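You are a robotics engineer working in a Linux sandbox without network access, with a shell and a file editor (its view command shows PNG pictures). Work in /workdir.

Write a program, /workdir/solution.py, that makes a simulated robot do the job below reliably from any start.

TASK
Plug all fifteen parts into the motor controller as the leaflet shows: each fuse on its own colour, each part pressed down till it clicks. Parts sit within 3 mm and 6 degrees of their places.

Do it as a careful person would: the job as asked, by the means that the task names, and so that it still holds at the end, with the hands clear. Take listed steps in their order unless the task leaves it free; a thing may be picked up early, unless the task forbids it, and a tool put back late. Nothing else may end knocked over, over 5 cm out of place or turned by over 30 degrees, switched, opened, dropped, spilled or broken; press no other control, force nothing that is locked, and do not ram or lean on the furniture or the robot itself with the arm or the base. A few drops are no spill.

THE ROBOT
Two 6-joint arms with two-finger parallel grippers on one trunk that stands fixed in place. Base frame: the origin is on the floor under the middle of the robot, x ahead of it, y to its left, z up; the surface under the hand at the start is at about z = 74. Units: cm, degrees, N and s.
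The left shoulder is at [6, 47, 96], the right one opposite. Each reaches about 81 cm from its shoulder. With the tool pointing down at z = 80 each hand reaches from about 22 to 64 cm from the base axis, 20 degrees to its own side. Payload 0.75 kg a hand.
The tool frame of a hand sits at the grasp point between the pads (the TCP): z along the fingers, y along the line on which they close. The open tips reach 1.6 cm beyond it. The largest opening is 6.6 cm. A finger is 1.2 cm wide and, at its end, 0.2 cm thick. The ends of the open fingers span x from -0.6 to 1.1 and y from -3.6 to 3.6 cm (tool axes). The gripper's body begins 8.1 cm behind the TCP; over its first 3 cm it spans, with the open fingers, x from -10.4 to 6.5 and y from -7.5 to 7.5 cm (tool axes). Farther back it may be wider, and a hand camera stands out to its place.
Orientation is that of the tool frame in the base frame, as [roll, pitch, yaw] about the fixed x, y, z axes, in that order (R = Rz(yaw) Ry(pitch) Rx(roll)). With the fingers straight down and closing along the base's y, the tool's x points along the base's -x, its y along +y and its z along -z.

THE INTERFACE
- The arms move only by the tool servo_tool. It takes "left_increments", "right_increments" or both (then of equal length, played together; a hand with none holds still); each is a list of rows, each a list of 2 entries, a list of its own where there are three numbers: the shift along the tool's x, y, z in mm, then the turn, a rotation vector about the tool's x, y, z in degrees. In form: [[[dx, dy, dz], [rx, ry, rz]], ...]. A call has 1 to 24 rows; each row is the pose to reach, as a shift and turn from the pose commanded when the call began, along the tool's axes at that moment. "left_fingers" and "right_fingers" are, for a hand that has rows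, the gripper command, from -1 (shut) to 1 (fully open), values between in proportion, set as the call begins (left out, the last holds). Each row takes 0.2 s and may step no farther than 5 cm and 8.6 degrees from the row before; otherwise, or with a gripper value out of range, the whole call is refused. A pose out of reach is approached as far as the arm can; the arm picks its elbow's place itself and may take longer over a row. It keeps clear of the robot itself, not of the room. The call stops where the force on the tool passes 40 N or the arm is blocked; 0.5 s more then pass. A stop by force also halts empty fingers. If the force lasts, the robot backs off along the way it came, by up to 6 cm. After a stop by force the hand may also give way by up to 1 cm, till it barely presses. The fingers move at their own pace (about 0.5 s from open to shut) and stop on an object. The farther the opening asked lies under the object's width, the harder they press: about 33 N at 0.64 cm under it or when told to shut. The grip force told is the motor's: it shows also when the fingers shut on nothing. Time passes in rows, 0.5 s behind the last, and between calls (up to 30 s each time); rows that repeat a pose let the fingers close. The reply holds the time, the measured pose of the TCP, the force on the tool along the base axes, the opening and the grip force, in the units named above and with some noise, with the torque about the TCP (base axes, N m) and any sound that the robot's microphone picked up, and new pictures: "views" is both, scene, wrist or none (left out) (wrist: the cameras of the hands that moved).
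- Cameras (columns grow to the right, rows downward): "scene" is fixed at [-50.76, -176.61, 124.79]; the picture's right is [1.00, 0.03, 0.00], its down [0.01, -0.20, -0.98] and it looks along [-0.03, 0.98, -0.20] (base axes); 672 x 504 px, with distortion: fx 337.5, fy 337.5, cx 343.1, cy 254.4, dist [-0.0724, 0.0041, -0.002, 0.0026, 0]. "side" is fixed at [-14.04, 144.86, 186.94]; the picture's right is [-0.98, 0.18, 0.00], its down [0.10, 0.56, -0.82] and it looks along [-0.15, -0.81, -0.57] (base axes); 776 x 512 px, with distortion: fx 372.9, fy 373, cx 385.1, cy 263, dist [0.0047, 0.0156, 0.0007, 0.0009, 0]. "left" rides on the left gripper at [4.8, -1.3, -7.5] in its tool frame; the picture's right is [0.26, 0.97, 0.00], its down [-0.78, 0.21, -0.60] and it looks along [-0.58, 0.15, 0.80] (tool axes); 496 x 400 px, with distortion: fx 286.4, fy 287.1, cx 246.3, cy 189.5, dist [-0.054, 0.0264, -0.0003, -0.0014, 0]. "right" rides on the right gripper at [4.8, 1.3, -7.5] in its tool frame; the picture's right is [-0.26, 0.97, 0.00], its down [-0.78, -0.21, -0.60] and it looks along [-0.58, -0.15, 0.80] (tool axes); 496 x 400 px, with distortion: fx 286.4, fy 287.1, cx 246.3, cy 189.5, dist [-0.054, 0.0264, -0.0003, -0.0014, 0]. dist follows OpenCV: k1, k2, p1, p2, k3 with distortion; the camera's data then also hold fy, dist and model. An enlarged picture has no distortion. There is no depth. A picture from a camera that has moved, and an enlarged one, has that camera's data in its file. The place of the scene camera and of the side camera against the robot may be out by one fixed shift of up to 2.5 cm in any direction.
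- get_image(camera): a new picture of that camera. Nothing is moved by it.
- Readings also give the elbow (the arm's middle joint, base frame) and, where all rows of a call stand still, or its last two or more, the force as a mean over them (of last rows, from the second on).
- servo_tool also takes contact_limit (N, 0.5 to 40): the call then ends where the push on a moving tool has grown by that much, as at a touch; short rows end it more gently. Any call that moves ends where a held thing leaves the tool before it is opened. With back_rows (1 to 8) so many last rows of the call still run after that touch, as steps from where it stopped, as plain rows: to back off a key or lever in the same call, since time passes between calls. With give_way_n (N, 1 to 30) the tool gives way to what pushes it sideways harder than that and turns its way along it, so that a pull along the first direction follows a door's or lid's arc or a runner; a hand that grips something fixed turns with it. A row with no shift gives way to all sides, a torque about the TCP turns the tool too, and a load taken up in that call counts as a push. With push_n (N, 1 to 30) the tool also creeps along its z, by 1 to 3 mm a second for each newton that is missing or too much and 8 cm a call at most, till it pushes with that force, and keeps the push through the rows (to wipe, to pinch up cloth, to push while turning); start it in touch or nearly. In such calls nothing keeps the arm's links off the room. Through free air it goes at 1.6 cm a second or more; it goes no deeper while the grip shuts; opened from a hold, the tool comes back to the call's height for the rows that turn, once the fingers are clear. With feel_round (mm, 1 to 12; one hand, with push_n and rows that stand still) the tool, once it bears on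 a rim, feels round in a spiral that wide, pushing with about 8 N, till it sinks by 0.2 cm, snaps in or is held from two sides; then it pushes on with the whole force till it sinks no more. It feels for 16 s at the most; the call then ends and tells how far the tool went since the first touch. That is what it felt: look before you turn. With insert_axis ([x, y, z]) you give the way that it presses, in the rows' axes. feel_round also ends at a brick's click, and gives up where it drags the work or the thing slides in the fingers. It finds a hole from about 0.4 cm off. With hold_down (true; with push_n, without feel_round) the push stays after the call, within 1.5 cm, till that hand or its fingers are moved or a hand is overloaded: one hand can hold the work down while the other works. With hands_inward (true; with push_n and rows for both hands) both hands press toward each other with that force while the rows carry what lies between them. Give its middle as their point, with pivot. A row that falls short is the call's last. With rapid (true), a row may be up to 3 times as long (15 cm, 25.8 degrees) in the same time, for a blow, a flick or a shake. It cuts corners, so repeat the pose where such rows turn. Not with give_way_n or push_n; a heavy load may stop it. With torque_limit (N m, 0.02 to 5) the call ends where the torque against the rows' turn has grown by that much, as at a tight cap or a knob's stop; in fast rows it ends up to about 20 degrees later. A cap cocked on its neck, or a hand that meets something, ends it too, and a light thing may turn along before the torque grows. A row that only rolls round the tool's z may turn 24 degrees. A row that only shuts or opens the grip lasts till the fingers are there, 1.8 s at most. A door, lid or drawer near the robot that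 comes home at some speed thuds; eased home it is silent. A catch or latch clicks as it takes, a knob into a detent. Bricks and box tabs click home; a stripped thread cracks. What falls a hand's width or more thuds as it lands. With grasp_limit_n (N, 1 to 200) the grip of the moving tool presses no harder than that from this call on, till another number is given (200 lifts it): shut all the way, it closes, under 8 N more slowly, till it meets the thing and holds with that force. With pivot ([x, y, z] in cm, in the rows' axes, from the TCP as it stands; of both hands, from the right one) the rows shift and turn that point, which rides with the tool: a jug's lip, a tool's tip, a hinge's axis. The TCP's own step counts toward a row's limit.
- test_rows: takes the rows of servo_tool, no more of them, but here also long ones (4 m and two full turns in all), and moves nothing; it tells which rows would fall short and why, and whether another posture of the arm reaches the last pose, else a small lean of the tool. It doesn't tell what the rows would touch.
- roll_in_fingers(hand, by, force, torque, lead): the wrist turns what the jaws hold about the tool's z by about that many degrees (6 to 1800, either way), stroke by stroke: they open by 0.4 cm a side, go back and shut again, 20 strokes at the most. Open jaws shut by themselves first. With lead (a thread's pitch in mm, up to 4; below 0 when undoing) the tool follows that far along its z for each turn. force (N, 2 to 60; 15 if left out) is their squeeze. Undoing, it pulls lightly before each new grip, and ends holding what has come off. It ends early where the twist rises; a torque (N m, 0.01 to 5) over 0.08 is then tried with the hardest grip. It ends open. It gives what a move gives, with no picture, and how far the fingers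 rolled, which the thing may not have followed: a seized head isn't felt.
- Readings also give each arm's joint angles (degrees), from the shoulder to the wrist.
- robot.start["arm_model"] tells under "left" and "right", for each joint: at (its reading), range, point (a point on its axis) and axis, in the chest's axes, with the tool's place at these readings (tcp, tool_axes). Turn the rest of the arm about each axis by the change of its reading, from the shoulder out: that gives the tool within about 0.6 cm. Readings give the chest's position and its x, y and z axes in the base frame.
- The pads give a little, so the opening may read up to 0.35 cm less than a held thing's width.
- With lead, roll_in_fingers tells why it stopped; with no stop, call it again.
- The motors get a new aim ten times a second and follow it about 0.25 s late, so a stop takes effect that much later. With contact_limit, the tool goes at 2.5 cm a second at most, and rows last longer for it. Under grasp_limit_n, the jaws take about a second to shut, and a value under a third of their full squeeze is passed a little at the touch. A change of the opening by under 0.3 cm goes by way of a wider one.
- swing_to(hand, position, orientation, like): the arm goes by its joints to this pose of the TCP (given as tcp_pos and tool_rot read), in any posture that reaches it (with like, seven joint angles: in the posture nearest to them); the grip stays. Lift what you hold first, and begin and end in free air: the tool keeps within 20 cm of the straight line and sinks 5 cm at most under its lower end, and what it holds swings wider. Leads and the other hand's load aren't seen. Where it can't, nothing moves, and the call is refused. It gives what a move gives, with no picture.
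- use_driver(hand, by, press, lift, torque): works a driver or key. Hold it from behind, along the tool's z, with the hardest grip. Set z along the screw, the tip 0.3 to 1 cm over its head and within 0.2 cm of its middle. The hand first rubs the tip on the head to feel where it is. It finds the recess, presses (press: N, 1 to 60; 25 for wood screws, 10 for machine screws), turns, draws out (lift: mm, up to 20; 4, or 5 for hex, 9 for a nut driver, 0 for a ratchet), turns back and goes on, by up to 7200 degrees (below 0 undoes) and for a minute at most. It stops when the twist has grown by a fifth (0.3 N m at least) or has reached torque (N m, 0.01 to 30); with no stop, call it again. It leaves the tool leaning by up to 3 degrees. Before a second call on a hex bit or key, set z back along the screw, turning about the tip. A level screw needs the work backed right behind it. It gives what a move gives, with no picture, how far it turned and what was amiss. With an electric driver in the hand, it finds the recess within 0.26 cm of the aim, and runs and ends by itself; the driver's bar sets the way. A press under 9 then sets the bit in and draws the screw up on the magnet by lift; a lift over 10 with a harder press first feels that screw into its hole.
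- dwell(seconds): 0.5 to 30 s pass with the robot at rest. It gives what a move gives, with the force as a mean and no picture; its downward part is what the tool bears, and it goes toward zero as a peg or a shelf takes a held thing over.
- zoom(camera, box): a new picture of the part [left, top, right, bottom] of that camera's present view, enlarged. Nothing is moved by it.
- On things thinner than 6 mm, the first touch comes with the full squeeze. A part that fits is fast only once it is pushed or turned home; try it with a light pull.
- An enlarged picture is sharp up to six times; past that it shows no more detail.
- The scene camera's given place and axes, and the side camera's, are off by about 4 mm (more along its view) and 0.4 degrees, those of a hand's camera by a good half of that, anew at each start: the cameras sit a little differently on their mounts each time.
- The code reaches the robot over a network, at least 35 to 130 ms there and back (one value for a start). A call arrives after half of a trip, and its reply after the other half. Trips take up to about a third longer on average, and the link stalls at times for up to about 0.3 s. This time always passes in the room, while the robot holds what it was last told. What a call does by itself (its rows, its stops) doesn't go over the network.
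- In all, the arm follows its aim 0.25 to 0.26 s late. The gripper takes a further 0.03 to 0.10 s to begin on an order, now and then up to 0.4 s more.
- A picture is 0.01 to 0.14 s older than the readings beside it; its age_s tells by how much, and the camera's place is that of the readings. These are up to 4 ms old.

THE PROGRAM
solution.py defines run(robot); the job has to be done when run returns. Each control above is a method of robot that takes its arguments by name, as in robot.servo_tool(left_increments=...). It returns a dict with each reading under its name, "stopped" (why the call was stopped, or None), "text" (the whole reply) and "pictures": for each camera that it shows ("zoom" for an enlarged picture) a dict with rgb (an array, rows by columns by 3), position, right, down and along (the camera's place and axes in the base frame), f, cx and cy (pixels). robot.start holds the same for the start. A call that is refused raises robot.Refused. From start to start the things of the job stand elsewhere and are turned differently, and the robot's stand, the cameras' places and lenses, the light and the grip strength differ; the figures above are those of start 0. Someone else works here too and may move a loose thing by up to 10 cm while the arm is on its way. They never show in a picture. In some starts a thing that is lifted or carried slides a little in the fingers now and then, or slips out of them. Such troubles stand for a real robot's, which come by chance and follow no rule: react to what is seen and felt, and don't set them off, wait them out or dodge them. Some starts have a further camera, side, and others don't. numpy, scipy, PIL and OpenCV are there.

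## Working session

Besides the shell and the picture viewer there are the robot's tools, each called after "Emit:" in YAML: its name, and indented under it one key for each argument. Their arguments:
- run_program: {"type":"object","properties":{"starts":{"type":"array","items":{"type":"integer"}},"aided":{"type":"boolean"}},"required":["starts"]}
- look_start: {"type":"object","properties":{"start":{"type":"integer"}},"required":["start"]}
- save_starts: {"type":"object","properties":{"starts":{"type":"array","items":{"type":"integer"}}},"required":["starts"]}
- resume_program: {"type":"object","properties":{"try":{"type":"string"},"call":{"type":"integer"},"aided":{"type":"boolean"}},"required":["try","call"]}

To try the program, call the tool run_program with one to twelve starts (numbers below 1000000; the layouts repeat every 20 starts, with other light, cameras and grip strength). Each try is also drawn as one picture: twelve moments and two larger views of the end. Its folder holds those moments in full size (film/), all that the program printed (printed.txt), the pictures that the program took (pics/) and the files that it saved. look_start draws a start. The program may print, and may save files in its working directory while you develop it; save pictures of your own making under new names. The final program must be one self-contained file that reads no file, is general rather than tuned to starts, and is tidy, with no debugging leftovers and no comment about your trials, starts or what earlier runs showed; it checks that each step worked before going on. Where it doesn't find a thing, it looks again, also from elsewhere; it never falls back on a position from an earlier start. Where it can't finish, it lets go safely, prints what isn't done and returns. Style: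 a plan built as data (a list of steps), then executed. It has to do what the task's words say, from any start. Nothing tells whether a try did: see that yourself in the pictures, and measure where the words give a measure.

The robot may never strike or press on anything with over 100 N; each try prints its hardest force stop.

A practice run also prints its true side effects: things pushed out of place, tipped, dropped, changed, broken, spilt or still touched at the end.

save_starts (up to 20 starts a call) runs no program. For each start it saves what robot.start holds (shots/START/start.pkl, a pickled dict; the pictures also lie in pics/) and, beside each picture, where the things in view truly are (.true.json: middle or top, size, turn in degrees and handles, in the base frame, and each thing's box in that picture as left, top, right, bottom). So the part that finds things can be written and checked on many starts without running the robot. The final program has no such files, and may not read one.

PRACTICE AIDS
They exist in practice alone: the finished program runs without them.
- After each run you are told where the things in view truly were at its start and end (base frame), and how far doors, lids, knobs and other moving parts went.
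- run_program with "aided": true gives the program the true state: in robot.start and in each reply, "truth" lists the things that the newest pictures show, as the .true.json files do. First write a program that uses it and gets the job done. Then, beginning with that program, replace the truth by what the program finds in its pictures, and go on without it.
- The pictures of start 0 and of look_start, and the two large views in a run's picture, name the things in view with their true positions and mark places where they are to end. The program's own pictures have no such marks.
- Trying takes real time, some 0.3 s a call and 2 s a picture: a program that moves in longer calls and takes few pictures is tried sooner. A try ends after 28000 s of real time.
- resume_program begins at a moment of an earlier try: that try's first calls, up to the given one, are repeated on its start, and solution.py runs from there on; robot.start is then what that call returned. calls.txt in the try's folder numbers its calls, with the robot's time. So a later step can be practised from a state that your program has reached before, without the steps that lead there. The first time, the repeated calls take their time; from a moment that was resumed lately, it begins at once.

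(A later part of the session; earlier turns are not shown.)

```bash
cd /workdir && wc -l src/*.py && cat src/a_geometry.py src/b_kit.py
```

```text
  153 src/a_geometry.py
  191 src/b_kit.py
  281 src/c_vision.py
  325 src/d_hand.py
  326 src/e_world.py
  177 src/f_grasps.py
  481 src/g_work.py
   45 src/h_plan.py
 1979 total
from contextlib import suppress
from copy import copy, deepcopy
from dataclasses import dataclass

import cv2
import numpy as np
from scipy.spatial.transform import Rotation

# ---------------------------------------------------------------------------
# Poses (4 x 4 matrices, cm)
# ---------------------------------------------------------------------------

DEG = np.pi / 180
UP = np.array([0.0, 0.0, 1.0])


def pose(rotation=None, position=(0, 0, 0)):
    result = np.eye(4)
    if rotation is not None:
        result[:3, :3] = rotation
    result[:3, 3] = position
    return result


def shift(x=0.0, y=0.0, z=0.0):
    return pose(None, (x, y, z))


def turn_matrix(vector):
    return cv2.Rodrigues(np.asarray(vector, float))[0]


def turn_vector(matrix):
    return Rotation.from_matrix(matrix[:3, :3]).as_rotvec()


def turn(axis, degrees):
    return pose(turn_matrix(np.eye(3)["xyz".index(axis)] * degrees * DEG))


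def inverse(frame):
    return pose(frame[:3, :3].T, -frame[:3, :3].T @ frame[:3, 3])


def apply(frame, points):
    return np.asarray(points) @ frame[:3, :3].T + frame[:3, 3]


def from_twist(twist):
    """The pose of a shift (first three numbers) and a rotation vector (last three)."""
    return pose(turn_matrix(twist[3:]), twist[:3])


def to_twist(frame):
    return np.r_[frame[:3, 3], turn_vector(frame)]


def difference(goal, now):
    """Shift and rotation vector that lead from one pose to another, in the outer axes."""
    return np.r_[goal[:3, 3] - now[:3, 3], turn_vector(goal @ inverse(now))]


def moved(frame, twist):
    """A pose shifted, and turned about its own origin, in the outer axes."""
    return pose(turn_matrix(twist[3:]) @ frame[:3, :3], frame[:3, 3] + twist[:3])


def spread(cm, degrees):
    """The covariance of a twist with these standard deviations."""
    return np.diag(np.r_[np.broadcast_to(cm, 3), np.broadcast_to(degrees, 3) * DEG] ** 2)


def length(vectors):
    return np.linalg.norm(vectors, axis=-1)


def unit(vectors):
    return vectors / length(vectors)[..., None]


def within(points, area):
    """Which points lie over an area, given by its middle and its size."""
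    return np.all(np.abs(np.asarray(points)[..., :2] - area[:2]) < np.divide(area[2:], 2), -1)


def heading(frame):
    return np.arctan2(frame[1, 0] - frame[0, 1], frame[0, 0] + frame[1, 1]) / DEG


# ---------------------------------------------------------------------------
# Shapes: lists of flat, convex faces. A face's paint is a pair of colours:
# how it looks when it faces sideways, and how when it faces up.
# ---------------------------------------------------------------------------

def rectangle(x, y, size_x, size_y):
    return np.array([[1, 1], [-1, 1], [-1, -1], [1, -1]]) * [size_x / 2, size_y / 2] + [x, y]


def circle(x, y, diameter, corners=16):
    angles = np.arange(corners) * 2 * np.pi / corners
    return np.c_[np.cos(angles), np.sin(angles)] * diameter / 2 + [x, y]


def level(outline, z):
    return np.c_[outline, np.full(len(outline), z)]


def plain(colour):
    return colour, colour


def patch(outline, z, paint):
    """A mark that lies on a level face."""
    return [(level(outline, z + 0.002), paint)]


def solid(foot, top, paint, end_paint=None):
    sides = [(np.array([foot[i - 1], foot[i], top[i], top[i - 1]]), paint) for i in range(len(foot))]
    return sides + [(top, end_paint or paint), (foot[::-1], end_paint or paint)]


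def prism(outline, low, high, paint):
    return solid(level(outline, low), level(outline, high), paint)


def block(x, y, size_x, size_y, low, high, paint):
    return prism(rectangle(x, y, size_x, size_y), low, high, paint)


class Shape:
    """Faces as arrays. A face whose paint is None only hides what lies behind it."""

    def __init__(self, faces):
        corners = [corners for corners, _ in faces]
        sizes = [len(c) for c in corners]
        self.paints = np.array([paint or plain((np.nan,) * 3) for _, paint in faces], float)
        self.mirrors = np.array([paint is BLADE for _, paint in faces])
        self.points = np.vstack(corners)
        self.low, self.high = self.points.min(0), self.points.max(0)
        self.first = np.r_[0, np.cumsum(sizes)]
        self.face_of = np.repeat(np.arange(len(faces)), sizes)
        self.next = np.concatenate([np.roll(np.arange(n), -1) + at for n, at in zip(sizes, self.first)])
        a, b, c = (self.points[self.first[:-1] + i] for i in range(3))
        self.normals = unit(np.cross(b - a, c - b))

    def lightness(self, frame):
        """From 0 to 1, how far each face is turned up in a pose. A blade is dark only where it mirrors the board."""
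        is_over_board = within(frame[:3, 3], (0, 0, *BOARD_SIZE))
        return np.maximum(self.normals @ frame[2, :3], 0 if is_over_board else 0.7 * self.mirrors)

    def colours(self, frame):
        side, top = self.paints[:, 0], self.paints[:, 1]
        return side + (top - side) * self.lightness(frame)[:, None]


# ---------------------------------------------------------------------------
# What the kit and the fingers look like.
# The board's frame: origin in the middle of its face, x toward the motor sockets, z up.
# A part's frame: origin at its foot, axes as the board's once it is plugged in.
# ---------------------------------------------------------------------------

BOARD_GREEN = (40, 70, 42), (54, 94, 56)
WOOD = plain((190, 148, 95))
MAT_BLUE = WOOD[0], (130, 146, 150)
PAD_PINK = (118, 72, 71), (217, 141, 132)
BLACK = (17, 16, 14), (43, 39, 34)
SLOT = plain((10, 9, 8))
SOCKET_RED = (70, 12, 8), (184, 42, 33)
SOCKET_GREEN = (36, 77, 30), (100, 176, 84)
PLUG_GREEN = (45, 82, 33), (76, 133, 62)
ORANGE = (145, 71, 19), (224, 128, 37)
PURPLE = (48, 22, 50), (66, 36, 68)
NAVY = (18, 28, 55), (39, 62, 110)
DARK_RED = (88, 26, 20), (135, 34, 26)
METAL = (92, 76, 76), (128, 120, 104)
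FIN = (78, 72, 63), (130, 114, 102)
WHITE = (125, 113, 92), (190, 185, 158)
FUSE_PAINTS = {"red": ((92, 17, 11), (172, 44, 33)), "blue": ((26, 50, 82), (52, 94, 143)),
               "yellow": ((130, 97, 14), (201, 161, 23))}
GOLD = (85, 70, 20), (190, 145, 55)
BLADE = (48, 60, 44), (128, 120, 104)
GREY = 78, 84, 84
PRINT = plain((140, 155, 130))
FINGER = plain((30, 26, 21))

BOARD_SIZE = 16.4, 24.4
PADS = [(1.02, y, 21.0, 14.9) for y in (22.04, -22.04)]
MAT = 1.0, 0, 30.0, 60.0
TABLE_Z, MAT_Z, PAD_Z, SOCKET_Z = -2.42, -1.42, -0.42, 0.86
PIN_LENGTH, PIN_PITCH = 0.8, 0.254


def slotted(x, y, size_x, size_y, paint=BLACK, slot=SLOT, wall=0.21):
    return (block(x, y, size_x, size_y, 0, SOCKET_Z, paint)
            + patch(rectangle(x, y, size_x - 2 * wall, size_y - 2 * wall), SOCKET_Z, slot))


def printed_frame(size_x, size_y, line=0.08):
    return [face for side in (1, -1) for outline in (rectangle(side * size_x / 2, 0, line, size_y + line),
                                                     rectangle(0, side * size_y / 2, size_x - line, line))
            for face in patch(outline, 0, PRINT)]


def header(x, count, paint=BLACK):
    """A row of pins under a module."""
    faces = block(x, 0, 0.25, count * PIN_PITCH, PIN_LENGTH, 1.04, paint)
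    for y in (np.arange(count) - (count - 1) / 2) * PIN_PITCH:
        faces += block(x, y, 0.07, 0.07, 0, PIN_LENGTH, GOLD)[:4]
    return faces


def heat_sink():
    faces, outline = block(0, 0, 1.14, 1.22, 1.2, 1.43, METAL), rectangle(0, 1.865, 1.14, 0.87)[::-1]
    for y in np.arange(-2, 3) * 0.27:
        faces += solid(np.insert(outline, 1, y - 0.07, 1), np.insert(outline, 1, y + 0.07, 1), plain(FIN[1]), FIN)
    return faces


@dataclass(eq=False)
class Kind:
    """A kind of part.

    bands: the ranges of height at which the fingers can hold it, the first being for plugging it in;
    floor: how low on it the fingertips may be as it goes home; holds: the directions, in degrees from its y, across
    which it can be held; twins: the turns that leave it looking the same; depth: how far it goes
    into its socket; rests: the attitudes in which it can be put down.
    """
    name: str
    paint: tuple
    faces: list
    socket: list
    bands: list
    floor: float
    holds: tuple = (0, 90)
    twins: tuple = (0,)
    depth: float = PIN_LENGTH
    seat_z: float = SOCKET_Z - PIN_LENGTH
    in_foam: float = 0.75
    rests: tuple = (np.eye(4), turn("y", 90), turn("y", -90))

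    def __post_init__(self):
        self.shape = Shape(self.faces)
        self.middle = np.array([0, 0, (self.bands[-1][0] + self.shape.high[2]) / 2])
        self.radius = length(self.shape.points - self.middle).max()


def fuse(colour):
    paint = FUSE_PAINTS[colour]
    socket = patch(rectangle(0, 0, 2.24, 1.82), 0, paint) + block(0, 0, 1.82, 0.53, 0, SOCKET_Z, BLACK)
    faces = (block(0, 0, 1.8, 0.44, 0.8, 1.8, paint) + block(0, 0, 1.9, 0.52, 1.8, 2.0, paint)
             + patch(rectangle(0, 0, 0.7, 0.36), 2.0, None))
    for x in (-0.46, 0.46):
        faces += block(x, 0, 0.52, 0.07, 0, PIN_LENGTH, BLADE)
        socket += patch(rectangle(x, 0, 0.54, 0.18), SOCKET_Z, SLOT)
    return Kind(colour + " fuse", paint, faces, socket,
                bands=[(0.8, 2.0)], floor=1.05, twins=(0, 180), rests=(turn("x", 90), turn("x", -90)))


PLUG = Kind("terminal plug", PLUG_GREEN,
            block(0, 0, 1.19, 2.07, 0.8, 2.4, PLUG_GREEN) + block(0, 0, 0.58, 1.55, 0, 0.8, PLUG_GREEN)
            + [face for y in (-0.75, -0.25, 0.25, 0.75) for face in patch(circle(0, y, 0.38, 6), 2.43, WHITE)],
            slotted(0, 0, 1.08, 2.08, SOCKET_GREEN, plain((26, 66, 21)), 0.23) + printed_frame(2.38, 2.48),
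            bands=[(0.8, 2.4)], floor=1.1, holds=(0, 90, 30, -30), twins=(0, 180))
RELAY = Kind("relay", ORANGE,
             block(0, 0, 2.0, 2.68, 0.8, 1.22, BLACK) + block(0, 0, 2.0, 2.63, 1.22, 4.16, ORANGE)
             + block(0, 0.65, 1.4, 0.1, 0, 0.8, BLADE) + block(0, -0.65, 1.4, 0.1, 0, 0.8, BLADE),
             slotted(0, 0.65, 1.89, 0.61) + slotted(0, -0.65, 1.89, 0.61) + printed_frame(2.47, 3.07),
             bands=[(1.2, 3.6)], floor=2.0, twins=(0, 180))
DRIVER = Kind("driver", PURPLE,
              header(0.635, 8, SOCKET_RED) + header(-0.635, 6) + block(0, 0, 1.58, 2.12, 1.04, 1.2, PURPLE)
              + patch(rectangle(0.66, 0, 0.2, 2.06), 1.2, plain(DARK_RED[0])) + heat_sink(),
              slotted(0.635, 0, 0.62, 2.33, SOCKET_RED, plain(SOCKET_RED[0])) + slotted(-0.635, 0, 0.62, 1.82)
              + printed_frame(2.39, 2.47),
              bands=[(1.35, 2.3), (1.04, 1.2)], floor=1.6)
PROCESSOR = Kind("processor", NAVY,
                 header(0.89, 16) + header(-0.89, 12) + block(0, 0, 2.18, 4.74, 1.04, 1.22, NAVY)
                 + block(0, -0.7, 1.57, 2.56, 1.22, 1.78, METAL) + block(0, 2.09, 0.81, 0.8, 1.22, 1.49, METAL)
                 + patch(rectangle(0, 1.13, 0.53, 0.53), 1.27, BLACK),
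                 slotted(0.89, 0, 0.62, 4.35) + slotted(-0.89, 0, 0.62, 3.34) + printed_frame(2.55, 5.29),
                 bands=[(1.04, 1.22)], floor=0.55)
DISPLAY = Kind("display", DARK_RED,
               header(1.02, 10) + header(-1.02, 6) + block(0, 0, 2.56, 4.59, 1.04, 1.22, DARK_RED)
               + block(0.33, 0, 1.92, 4.2, 1.22, 1.97, WHITE) + patch(rectangle(0.33, 0, 1.68, 3.98), 1.97, BLACK),
               slotted(1.02, 0, 0.62, 2.83) + slotted(-1.02, 0, 0.62, 1.82) + printed_frame(2.96, 4.97),
               bands=[(1.04, 1.22)], floor=0.55)
KNOB = Kind("knob", BLACK,
            prism(circle(0, 0, 1.96), 0, 1.62, BLACK) + patch(circle(0, 0, 1.52), 1.62, WHITE),
            block(0, 0, 1.4, 1.4, 0, SOCKET_Z, (BOARD_GREEN[1], WHITE[1])) + prism(circle(0, 0, 0.6, 12), SOCKET_Z, 1.9, WHITE),
            bands=[(0, 1.6)], floor=0.3, holds=tuple(range(0, 180, 15)), twins=tuple(range(0, 360, 15)),
            depth=1.0, seat_z=0.92, in_foam=0)
FUSES = {colour: fuse(colour) for colour in FUSE_PAINTS}


@dataclass(eq=False)
class Socket:
    name: str
    kind: Kind
    x: float
    y: float

    def __post_init__(self):
        self.faces = [(corners + [self.x, self.y, 0], colour) for corners, colour in self.kind.socket]
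        self.shape = Shape([face for face in self.faces if face[0][:, 2].max() > 0.1])
        self.seat = shift(self.x, self.y, self.kind.seat_z)


# The board as the leaflet draws it: each socket's name, what goes there, and its place.
SOCKETS = {entry[0]: Socket(*entry) for entry in [
    ("MOTOR 1", PLUG, 5.6, 9.2), ("MOTOR 2", PLUG, 5.6, 5.0), ("MOTOR 3", PLUG, 5.6, 0.8),
    ("RELAY 1", RELAY, 5.6, -4.4), ("RELAY 2", RELAY, 5.6, -9.6),
    ("DRIVER 1", DRIVER, 0.2, 9.2), ("DRIVER 2", DRIVER, 0.2, 5.0), ("DRIVER 3", DRIVER, 0.2, 0.8),
    ("10 A", FUSES["red"], 0.4, -3.6), ("15 A", FUSES["blue"], 0.4, -7.0), ("20 A", FUSES["yellow"], 0.4, -10.4),
    ("PROCESSOR", PROCESSOR, -5.0, 8.2), ("DISPLAY", DISPLAY, -5.0, 0.8),
    ("SPEED", KNOB, -5.0, -5.0), ("TORQUE", KNOB, -5.0, -9.8),
]}

BOARD = Shape(block(0, 0, *BOARD_SIZE, -0.16, 0, BOARD_GREEN)
              + block(0, 0, 17.0, 25.0, MAT_Z, -0.6, None)
              + [face for corner in rectangle(0, 0, 15.2, 23.2) for face in patch(circle(*corner, 0.54, 8), 0.08, WHITE)]
              + [face for socket in SOCKETS.values() for face in socket.faces])
TRAY = Shape(block(*MAT, TABLE_Z, MAT_Z, MAT_BLUE) + patch(rectangle(-2, 0, 44, 62), TABLE_Z, WOOD)
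             + [face for pad in PADS for face in block(*pad, MAT_Z, PAD_Z, PAD_PINK)]
             + patch(rectangle(1, 14, 21, 1.2), MAT_Z, None) + patch(rectangle(1, -14, 21, 1.2), MAT_Z, None))
BACKDROP = Shape(patch(rectangle(0, 0, 400, 400)[::-1], 60, plain((150, 150, 150))))


def fingertips(opening):
    """The wedge-shaped ends of both fingers, in the tool frame."""
    faces = []
    for side in (1, -1):
        root, tip = (level(rectangle(x, side * (opening / 2 + y), size_x, size_y), z)
                     for x, y, size_x, size_y, z in ((-0.02, 1.57, 4.32, 2.05, -4.4), (0.39, 0.04, 1.0, 0.12, 1.6)))
        faces += solid(root, tip, FINGER)
    return Shape(faces)


def knuckles(opening):
    """The rest of the fingers, as far as the hand's camera sees it."""
    outline = np.array([(-1.6, -4.3), (1.7, -3.5), (2.5, -4.0), (2.9, -4.8), (2.6, -5.7), (1.2, -7.2), (-1.7, -9)])
    faces = []
    for side in (1, -1):
        low, high = sorted(side * (opening / 2 + y) for y in (0.4, 2.6))
        faces += solid(np.insert(outline, 1, low, 1), np.insert(outline, 1, high, 1), None)
    return Shape(faces)
```

```bash
cd /workdir && cat src/d_hand.py
```

```text
# ---------------------------------------------------------------------------
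# The arms
# ---------------------------------------------------------------------------

DOWN = pose(np.diag([-1.0, 1.0, -1.0]))
FULL_OPENING, THIN, FIRM_GRIP = 6.6, 0.6, 15
MOST_ROWS, ROW_SECONDS = 24, 0.2
STRAIGHTEST_ELBOW = 22 * DEG

# How the soft joints trail their aims. A joint's lever is how far the tool rises per radian.
SAG_PER_LEVER = np.array([0, 2.13, 1.37, 2.2, 0.76, 0]) * DEG / 100
DEAD_BAND = np.array([0.15, 0.23, 0, 0.19, 0.21, 0.2]) * DEG
DEAD_BAND_PER_LEVER = np.array([0, 1.16, 1.37, 0, 0, 0]) * DEG / 100
GIVE_PER_TORQUE = np.array([0.25, 0.235, 0.147, 0.59, 0.59, 1]) * DEG / 100


class Trouble(Exception):
    """A step did not work."""


def pointing(yaw, tilt):
    """The tool's attitude, leaning from straight down toward the direction yaw."""
    return turn("z", yaw) @ turn("y", -tilt) @ DOWN


def between(start, end, share):
    return moved(start, difference(end, start) * share)


def shares(start, end, cm, degrees):
    """Where to divide the way between two poses, so that no step is longer than this."""
    way = difference(end, start)
    count = int(max(length(way[:3]) / cm, length(way[3:]) / (degrees * DEG))) + 1
    return np.arange(1, count + 1) / count


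def subdivided(first, poses, cm, degrees):
    return [between(start, end, share) for start, end in zip([first] + poses, poses)
            for share in shares(start, end, cm, degrees)]


class Link:
    """The robot, its newest readings, and the count of clicks that it has heard."""

    def __init__(self, robot):
        self.robot, self.readings, self.clicks = robot, dict(robot.start), 0

    def call(self, name, **arguments):
        try:
            reply = getattr(self.robot, name)(**arguments)
        except self.robot.Refused as refusal:
            raise Trouble(f"{name} was refused: {refusal}") from refusal
        self.readings.update(reply)
        self.clicks += any(sound in str(reply.get("heard")) for sound in ("snap", "click"))
        return reply


class Chain:
    """The six joints of an arm, as the motors read them. At zero readings the arm points straight up."""

    def __init__(self, start, side):
        model = start["arm_model"][side]
        chest = shift(*start["chest position"])
        self.used = [i for i, (low, high) in enumerate(model["range"]) if high > low]
        self.range = np.radians(model["range"])[self.used]
        self.range[2, 0] = STRAIGHTEST_ELBOW
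        self.points = apply(chest, model["point"])[self.used]
        self.axes = unit(np.array(model["axis"])[self.used])
        self.tool = chest @ shift(*model["tcp"])
        tool, axes, self.points = self._joints(-np.radians(model["at"])[self.used])
        self.tool, self.axes = shift(*tool[:3, 3]), np.round(axes)
        self.shoulder, elbow, wrist = self.points[[1, 2, 4]]
        self.upper, self.fore, self.hand = length([elbow - self.shoulder, wrist - elbow, tool[:3, 3] - wrist])
        self.crook = np.arcsin((elbow - self.shoulder)[0] / self.upper)

    def _joints(self, angles):
        frame, axes, points = np.eye(4), [], []
        for axis, point, angle in zip(self.axes, self.points, angles):
            axes.append(frame[:3, :3] @ axis)
            points.append(apply(frame, point))
            rotation = turn_matrix(axis * angle)
            frame = frame @ pose(rotation, point - rotation @ point)
        return frame @ self.tool, np.array(axes), np.array(points)

    def forward(self, angles):
        return self._joints(angles)[0]

    def slopes(self, angles):
        """The tool's twist for each joint's turn."""
        tool, axes, points = self._joints(angles)
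        return np.c_[np.cross(axes, tool[:3, 3] - points), axes].T

    def backward(self, goal):
        """The joint angles for a pose, with the elbow up; stretched if the pose is too far."""
        wrist = apply(goal, [0, 0, -self.hand]) - self.shoulder
        bend = np.arccos(np.clip((wrist @ wrist - self.upper ** 2 - self.fore ** 2) / (2 * self.upper * self.fore), -1, 1))
        lean = np.arctan2(length(wrist[:2]), wrist[2]) - np.arctan2(np.sin(bend), self.upper / self.fore + np.cos(bend))
        bearing = np.arctan2(wrist[1], wrist[0])
        rest = turn("y", -(lean + bend) / DEG) @ turn("z", -bearing / DEG) @ goal
        return self.axes.sum(1) * [bearing, lean - self.crook, bend + self.crook, np.arctan2(rest[1, 2], rest[0, 2]),
                                   np.arccos(np.clip(rest[2, 2], -1, 1)), np.arctan2(rest[2, 1], -rest[2, 0])]


class Calibration:
    """A Kalman filter for where the tool truly is, in the board's frame, at given joint angles.

    Its state: the joints' offsets and gains, the place of the arm's foot, and a rest that holds locally.
    """

    MIDDLE = np.array([0, 0.8, 1.1, 0, 0.7, 0])
    REST = spread(0.12, 0.3)

    def __init__(self, chain, board):
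        self.chain, self.base = chain, inverse(board)
        self.state = np.zeros(24)
        self.covariance = np.diag(np.r_[(np.array([1, 1.5, 2, 3.5, 3.5, 3.5]) * DEG) ** 2, np.full(6, 0.012 ** 2),
                                        np.diag(spread((4, 4, 1), (0.4, 0.4, 6))), np.diag(self.REST)])
        self.last_seen = np.zeros(6)

    def tool(self, angles, state=None):
        offsets, gains, foot, rest = np.reshape(self.state if state is None else state, (4, 6))
        frame = self.chain.forward(angles + offsets + gains * (angles - self.MIDDLE))
        return from_twist(foot) @ self.base @ frame @ from_twist(rest)

    def angles(self, goal):
        """The readings at which the tool is at a goal."""
        offsets, gains, foot, rest = np.reshape(self.state, (4, 6))
        angles = self.chain.backward(inverse(from_twist(foot) @ self.base) @ goal @ inverse(from_twist(rest)))
        return (angles - offsets + gains * self.MIDDLE) / (1 + gains)

    def _slopes(self, angles):
        undo = inverse(self.tool(angles))
        return np.array([to_twist(undo @ self.tool(angles, self.state + step)) for step in np.eye(24) * 1e-4]).T / 1e-4

    def predict(self, angles):
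        """Let the local rest fade with the way gone. Gives the covariance of the tool's pose, in its axes."""
        keep = 0.9 * np.exp(-length(angles - self.last_seen) / 0.5)
        fading = np.r_[np.ones(18), np.full(6, keep)]
        self.state, self.last_seen = self.state * fading, angles
        self.covariance = self.covariance * np.outer(fading, fading)
        self.covariance[18:, 18:] += (1 - keep ** 2) * self.REST
        slopes = self._slopes(angles)
        return slopes @ self.covariance @ slopes.T

    def loosen(self, cm):
        """Allow for the kit having slid on the table."""
        self.covariance[12:18, 12:18] += spread((cm, cm, 0), (0, 0, 2 * cm))

    def reframe(self, change):
        foot = from_twist(self.state[12:18])
        self.base = inverse(foot) @ change @ foot @ self.base

    def update(self, angles, seen, covariance):
        slopes = self._slopes(angles)
        expected = slopes @ self.covariance @ slopes.T
        gain = self.covariance @ slopes.T @ np.linalg.inv(expected)
        for _ in range(3):
            self.state = self.state + gain @ to_twist(inverse(self.tool(angles)) @ seen)
        self.covariance = self.covariance - gain @ (expected - covariance) @ gain.T


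class Hand:
    """An arm with its gripper and camera. Its poses are in the board's frame."""

    def __init__(self, link, side):
        self.link, self.side = link, side
        self.sign = 1 if side == "left" else -1
        self.chain = Chain(link.robot.start, side)
        self.calibration = Calibration(self.chain, np.eye(4))
        self.lens = link.robot.start["pictures"][side]
        axes = Rotation.from_matrix(np.transpose([self.lens[key] for key in ("right", "down", "along")]))
        self.mount = inverse(self.read_pose()) @ pose(axes.as_matrix(), self.lens["position"])
        self.command = self.read_pose()
        self.part = self.in_hand = self.band = self.last_seen = None

    def reading(self, name):
        return self.link.readings[f"{self.side}_{name}"]

    def read_pose(self):
        attitude = Rotation.from_euler("xyz", self.reading("tool_rot"), degrees=True)
        return pose(attitude.as_matrix(), self.reading("tcp_pos"))

    def angles(self):
        """The joint angles, refined by the tool's position, which reads finer."""
        angles = np.radians(self.reading("joint angles"))[self.chain.used]
        miss = self.reading("tcp_pos") - self.chain.forward(angles)[:3, 3]
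        return angles + np.linalg.pinv(self.chain.slopes(angles)[:3]) @ miss

    def tool(self):
        return self.calibration.tool(self.angles())

    def holds(self):
        return self.reading("opening") > 0.2

    def held(self):
        return self.tool() @ self.in_hand

    def fingers(self):
        opening, tool = self.reading("opening"), self.tool()
        return [(fingertips(opening), tool), (knuckles(opening), tool)]

    def reaches(self, tool):
        """Whether a pose lies within the joints' ranges, or no farther outside them than the present one."""
        low, high = self.chain.range.T
        angles, now = self.calibration.angles(tool), self.angles()
        return np.all((angles > np.minimum(low, now - 2 * DEG)) & (angles < np.maximum(high, now + 2 * DEG)))

    def within_reach(self, tool):
        """A pose, or the like of it with the joints brought into their ranges."""
        low, high = (self.chain.range + [DEG, -DEG]).T
        return self.calibration.tool(np.clip(self.calibration.angles(tool), low, high))

    def strain(self, tool):
        """How awkward a pose is for the arm; infinite if it cannot work there."""
        _, shoulder, elbow, roll, wrist, twist = self.calibration.angles(tool) / DEG
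        if shoulder > 68 or elbow < 30 or not 12 < wrist < 120 or abs(roll) > 130 or abs(twist) > 168:
            return np.inf
        return sum(max(excess, 0) ** 2 for excess in ((shoulder - 54) / 6, (60 - elbow) / 11, (30 - wrist) / 10))

    def easiest(self, goals):
        """The first of some poses that is not awkward; failing that, the least awkward."""
        return min(goals, key=lambda goal: max(self.strain(goal), 2))

    def viewpoint(self, target, distance, azimuth, elevation):
        """The tool's pose at which the camera faces a point."""
        attitude = pointing(azimuth - self.sign * 14.5, 53 - elevation)
        return shift(*(target - apply(attitude @ self.mount, [0, 0, distance]))) @ attitude

    def picture(self, at=None, span=np.inf):
        """A view of the hand's camera, enlarged to show a span (cm) round a point."""
        camera = self.tool() @ self.mount
        size = np.array(self.lens["rgb"].shape[1::-1])
        middle = half = size / 2
        if at is not None:
            half = half * np.clip(span * self.lens["f"] / length(at - camera[:3, 3]) / size[0], 1 / 6, 1)
            middle = np.clip(View(self.lens, camera).project(at), half, size - half)
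        box = [int(round(edge)) for edge in np.r_[middle - half, middle + half]]
        return View(self.link.call("zoom", camera=self.side, box=box)["pictures"]["zoom"], camera)

    def synchronise(self):
        """In free air: make the commanded pose, from which all rows count, a known one."""
        goal = shift(z=1) @ self.read_pose()
        self.link.call("swing_to", hand=self.side, position=goal[:3, 3].tolist(), orientation=self.reading("tool_rot"))
        self.command = goal

    def outward(self, point):
        """The level direction from the shoulder to a point."""
        return unit((point - apply(self.calibration.base, self.chain.shoulder)) * [1, 1, 0])

    def _aim(self, angles, sides=0.0, force=(0, 0, 0)):
        """The command that brings the joints to these angles from these sides, and pushes with a force."""
        slopes = self.chain.slopes(angles)[:3]
        torques = (self.read_pose() @ inverse(self.tool()))[:3, :3] @ force @ slopes
        aim = (angles + slopes[2] * SAG_PER_LEVER + torques * GIVE_PER_TORQUE
               + sides * (DEAD_BAND + np.abs(slopes[2]) * DEAD_BAND_PER_LEVER))
        return self.chain.forward(np.clip(aim, *(self.chain.range + [0.6 * DEG, -0.6 * DEG]).T))

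    def _send(self, aims, opening=None, **options):
        rows = subdivided(self.command, aims, 4.9, 8.4)
        if opening is not None:
            options[self.side + "_fingers"] = float(np.clip(2 * opening / FULL_OPENING - 1, -1, 1))
        for first in range(0, len(rows), MOST_ROWS):
            batch = rows[first:first + MOST_ROWS]
            twists = [to_twist(inverse(self.command) @ row) for row in batch]
            options[self.side + "_increments"] = [[(t[:3] * 10).tolist(), (t[3:] / DEG).tolist()] for t in twists]
            reply = self.link.call("servo_tool", **options)
            if reply["stopped"] or "out of reach" in reply["text"]:
                self.command = self.read_pose()
                raise Trouble(reply["stopped"] or f"the {self.side} hand cannot reach there")
            self.command = batch[-1]

    def move(self, *goals, speed=16.0, opening=None, force=(0, 0, 0)):
        """Go through poses on straight lines (cm/s), taking up the joints' dead bands first."""
        if not all(self.reaches(goal) for goal in goals):
            raise Trouble(f"the {self.side} hand cannot reach there")
        aims, angles = [], self.angles()
        for goal, pace in zip(goals, np.broadcast_to(speed, len(goals))):
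            start, end = angles, self.calibration.angles(goal)
            first, last = self.chain.forward(start), self.chain.forward(end)
            stages = shares(first, last, pace * ROW_SECONDS, 7)
            for share in stages:
                attitude = self.chain.forward(start + share * (end - start))[:3, :3]
                ahead = self.chain.backward(pose(attitude, between(first, last, share)[:3, 3]))
                sides = np.clip((ahead - angles) * len(stages) / (0.1 * DEG), -1, 1)
                if share == stages[0]:
                    aims.append(self._aim(angles, sides))
                aims.append(self._aim(ahead, sides, force))
                angles = ahead
        self._send(aims, opening)

    def carry(self, *goals, **options):
        """Move the held part through poses."""
        self.move(*(goal @ inverse(self.in_hand) for goal in goals), **options)

    def slide(self, way, force, rows=3):
        """Go a short way while pushing with a force, the shoulder always ready to sink."""
        start = self.angles()
        change = self.calibration.angles(shift(*way) @ self.tool()) - start
        sides = np.clip(change / (0.1 * DEG), -1, 1)
        sides[1] = 1
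        self._send([self._aim(start + change * row / rows, sides, force) for row in range(rows + 1)])

    def press(self, forces, **options):
        """Stay in place and bear down with one force (N) after another, changing gently."""
        aims = [self._aim(self.angles(), force=-force * UP) for force in forces]
        self._send(subdivided(self.command, aims, 0.8, 8), **options)

    def squeeze(self):
        """Close slowly, so as not to drive pins into the foam, and then hard. Tells whether the grip is firm.

        On a thin part, the full force needs a short run-up.
        """
        for _ in range(3):
            self.press([1.5] * 3, opening=0, grasp_limit_n=4)
            if self.reading("grip_force") > 1:
                break
        for run_up in (self.reading("opening") < THIN, False, True):
            if run_up:
                self.press([1.5] * 2, opening=self.reading("opening") + 0.4, grasp_limit_n=200)
            self.press([1.5] * 3, opening=0, grasp_limit_n=200)
            if self.reading("grip_force") > FIRM_GRIP:
                return True
        return False
```

```bash
cd /workdir && cat src/f_grasps.py src/h_plan.py
```

```text
# ---------------------------------------------------------------------------
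# Grasps
# ---------------------------------------------------------------------------

TIP_Z, TIP_X = 1.6, (-0.11, 0.89)
FINGER_ROOM, TIP_GAP = 1.6, 0.2
STEEPEST = 57
DETOUR, DEAD_END = 8, 100


@dataclass(frozen=True)
class Leeway:
    """How a part is approached: the fingers' spare opening, how much of the usual gaps they may give up,
    and how far below the part's top they may reach."""
    room: float = FINGER_ROOM
    slack: float = 0.0
    depth: float = np.inf


ROOMY, TIGHT, CRAMPED = Leeway(), Leeway(0.9, 0.1, 1.1), Leeway(0.7, 0.25, 0.6)


def hand_points(opening):
    """Points on the hand's outside, in the tool frame, and the gap that each has to keep."""
    fingers = [(x, side * (opening / 2 + y), TIP_Z - 6 * s) for s in np.linspace(0, 1, 13) for side in (1, -1)
               for x in np.linspace(TIP_X[0] - 2.1 * s, TIP_X[1] + 1.5 * s, 4) for y in (0.55 * s, 0.15 + 2.5 * s)]
    camera = [(x, y, z) for x, z in ((2.9, -4.8), (5.8, -6.8)) for y in np.linspace(-3, 3, 7)]
    body = [(x, y, -8.1) for x in np.linspace(-10.4, 6.5, 12) for y in np.linspace(-7.5, 7.5, 13)]
    points = np.array(fingers + camera + body)
    return points, np.minimum(0.1 * (TIP_Z - points[:, 2]), 0.6) - 0.05


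class Grasp:
    """A way for a hand to hold a part: at a band, across a direction, with the tool leaning from the part's top."""

    def __init__(self, hand, kind, band, yaw, tilt, leeway=ROOMY):
        self.hand, self.kind, self.band, self.yaw, self.tilt, self.leeway = hand, kind, band, yaw, tilt, leeway
        self.tool = shift(z=np.mean(band)) @ pointing(yaw, tilt) @ shift(-np.mean(TIP_X), 0, -1)

    @property
    def points(self):
        """The part's corners within the band."""
        points = self.kind.shape.points
        return points[np.abs(points[:, 2] - np.mean(self.band)) < np.ptp(self.band) / 2 + 0.01]

    @property
    def width(self):
        return np.ptp(self.points @ self.tool[:3, 1])

    def cost(self, place):
        """How awkward this grasp is with the part at a place; infinite if it is impossible."""
        tool = place @ self.tool
        lean = np.arccos(np.clip(-tool[2, 2], -1, 1)) / DEG
        if lean > STEEPEST or abs(tool[2, 1]) > 0.6:
            return np.inf
        unusual = 3 * (self.kind is not KNOB and self.yaw % 180 != 0) + 3 * self.kind.bands.index(self.band)
        return (((lean - 25) / 18) ** 2 + 20 * tool[2, 1] ** 2 + 2 * (tool[2, 0] > 0) + unusual
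                + max(self.hand.strain(tool), self.hand.strain(shift(z=3) @ tool)))

    def _ledges(self, attitude):
        """Points on what stands out beyond the band, in the tool's axes."""
        shape = self.kind.shape
        points = apply(inverse(attitude), np.linspace(shape.points, shape.points[shape.next], 5).reshape(-1, 3))
        return np.unique(np.round(points[np.abs(points[:, 1]) > self.width / 2 + 0.15] * [1, 0, 1], 1), axis=0)

    def fit(self, bench, places, plugging):
        """Slide the fingers to where they hold most of the part. Tells whether they hold enough of it."""
        is_flat = self.yaw % 90 == 0 and self.kind is not KNOB
        half = is_flat * np.ptp(self.points @ turn("z", self.yaw)[:3, 0]) / 2
        along, up = (grid.ravel() for grid in np.meshgrid(np.linspace(-1, 1, 21), np.linspace(*self.band, 7)))
        attitude = pointing(self.yaw, self.tilt)
        contacts = apply(inverse(attitude) @ turn("z", self.yaw), np.c_[along * half, 0 * along, up])
        steps = np.arange(-1.5, 1.51, 0.05)
        slides = np.stack(np.meshgrid(steps, [0], steps), -1).reshape(-1, 3) + (inverse(attitude) @ self.tool)[:3, 3]
        x, _, z = np.moveaxis(contacts - slides[:, None], -1, 0)
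        inset = np.minimum(0.55 - np.abs(x - np.mean(TIP_X)), np.minimum(z, TIP_Z - z))
        overlap = np.clip(0.5 + inset / 0.3, 0, 1) @ (1 - 0.3 * along ** 2) / len(along)
        x, _, z = np.moveaxis(self._ledges(attitude) - slides[:, None], -1, 0)
        overlap[np.any((z < TIP_Z + 0.2) & (np.abs(x - np.mean(TIP_X)) < 0.65 + 0.3 * (TIP_Z - z)), 1)] = 0
        floors = [(place, bench.surface(apply(place, self.kind.middle)) + TIP_GAP) for place in places]
        floors.append((places[0], apply(places[0], self.kind.shape.points)[:, 2].max() - self.leeway.depth))
        if plugging:
            floors.append((np.eye(4), max(self.kind.floor, self.band[0] * (self.yaw % 180 == 90))))
        for frame, floor in floors:
            for corner in TIP_X:
                overlap[apply(frame @ attitude, slides + [corner, 0, TIP_Z])[:, 2] < floor - 0.02] = 0
        self.tool = attitude @ shift(*slides[np.argmax(overlap)])
        return overlap.max() > 0.1 and (self.band == self.kind.bands[0] or not plugging)

    def clear(self, bench, part, place, leeway):
        points, needs = hand_points(self.width + leeway.room)
        return np.all(bench.gaps(apply(place @ self.tool, points), part) > needs - leeway.slack)

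    def works(self, bench, part, start, goal, plugging):
        return (self.fit(bench, [start] if plugging else [start, goal], plugging)
                and self.clear(bench, part, start, self.leeway) and self.clear(bench, part, goal, ROOMY))


class Hold(Grasp):
    """The grasp that a hand has on its part now."""

    def __init__(self, hand):
        super().__init__(hand, hand.part.kind, hand.band, 0, 0)
        self.tool = inverse(hand.in_hand)

    def is_square(self):
        """Whether the fingers lie on the part as they should for plugging it in."""
        nearest = max(abs(self.tool[:3, 1] @ turn("z", hold)[:3, 1]) for hold in self.kind.holds)
        lowest = min(apply(self.tool, [corner, 0, TIP_Z])[2] for corner in TIP_X)
        return nearest > np.cos(9 * DEG) and lowest > self.kind.floor - 0.6 and self.band == self.kind.bands[0]

    def works(self, bench, part, start, goal, plugging):
        return self.clear(bench, part, goal, Leeway(slack=0.4)) and (self.is_square() or not plugging)


@dataclass
class Move:
    """A grasp, and the place to which it takes a part."""
    cost: float = np.inf
    grasp: Grasp = None
    place: np.ndarray = None
    plugging: bool = False


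def cheapest(moves):
    return min(moves, key=lambda move: move.cost)


def grasps_at(hands, kind, place, leeway=ROOMY):
    """The grasps that are possible with the part at a place, each with its cost."""
    ways = [(hold + flip, tilt) for hold in kind.holds for flip in (0, 180) for tilt in range(-175, 181, 5)]
    ways = [way for way in ways if (place @ pointing(*way))[2, 2] < -np.cos(STEEPEST * DEG)]
    grasps = [Grasp(hand, kind, band, *way, leeway) for way in ways for hand in hands for band in kind.bands]
    costs = [grasp.cost(place) for grasp in grasps]
    return [(cost, grasp) for cost, grasp in zip(costs, grasps) if cost < np.inf]


def best_move(bench, part, start, options, goal, plugging):
    """Of the grasps at a start, the best that also works at a goal."""
    moves = [Move(cost + grasp.cost(goal), copy(grasp), goal, plugging) for cost, grasp in options]
    for move in sorted(moves, key=lambda move: move.cost):
        if move.cost < np.inf and move.grasp.works(bench, part, start, goal, plugging):
            return move
    return Move()


def plugging_move(bench, part, start, options, socket):
    """A part goes in the way round that it was packed, unless that is no longer known."""
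    twins = (0, 180) if part.strayed and 180 in part.kind.twins else (0,)
    return cheapest(best_move(bench, part, start, options, socket.seat @ turn("z", twin), True) for twin in twins)


def parking_move(bench, part, options, socket):
    """The best way to put a part down for a new grasp; failing that, to get it nearer to upright."""
    kind, spot, moves = part.kind, bench.free_spot(part), []
    as_it_lies = (pose(part.pose[:3, :3]),) if part.strayed and part.pose is not None else ()
    for attitude in kind.rests + as_it_lies:
        for yaw in range(0, 360, 30):
            place = bench.resting(kind, spot, turn("z", yaw) @ attitude)
            move = best_move(bench, part, part.pose, options, place, False)
            if move.grasp:
                onward = plugging_move(bench, part, place, grasps_at(bench.hands, kind, place), socket)
                move.cost += DETOUR + min(onward.cost, DEAD_END * (2 - attitude[2, 2]))
            moves.append(move)
        if cheapest(moves).cost < DEAD_END:
            break
    return cheapest(moves)


def next_move(bench, part, options, socket, may_plug=True):
    """How to take a part, and where to: its socket, or a spot from which it can get there better."""
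    move = plugging_move(bench, part, part.pose, options, socket) if may_plug else Move()
    if move.cost > DETOUR:
        move = cheapest([move, parking_move(bench, part, options, socket)])
    return move


# ---------------------------------------------------------------------------
# The plan
# ---------------------------------------------------------------------------

@dataclass
class Step:
    what: str
    skill: object
    arguments: tuple = ()
    tries: int = 2


PLAN = ([Step("raise the hands", Worker.free_hands)]
        + [Step(f"find the board with the {side} hand", Worker.find_kit, (side,)) for side in ("left", "right")]
        + [Step("find the parts", Worker.find_parts)]
        + [Step(f"plug a {socket.kind.name} into {name}", Worker.plug_in, (name,), 10) for name, socket in SOCKETS.items()]
        + [Step("look over the board", Worker.look_over_board),
           Step("attend to the parts in doubt", Worker.clear_doubts, tries=10)])
LAST_STEP = Step("take the hands clear", Worker.withdraw, tries=3)


def attempt(worker, step):
    """Carry out a step, recovering from troubles. Tells whether it worked."""
    for _ in range(step.tries):
        try:
            if worker.troubled:
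                worker.recover()
                worker.troubled = False
            step.skill(worker, *step.arguments)
            return True
        except Trouble as trouble:
            print(f"While trying to {step.what}: {trouble}")
            worker.troubled = True
    return False


def run(robot):
    worker, steps = Worker(robot), list(PLAN)
    while steps and attempt(worker, steps[0]):
        steps.pop(0)
    if not attempt(worker, LAST_STEP):
        steps.append(LAST_STEP)
    print("Not done: " + "; ".join(step.what for step in steps) if steps else "All fifteen parts have clicked home.")
```

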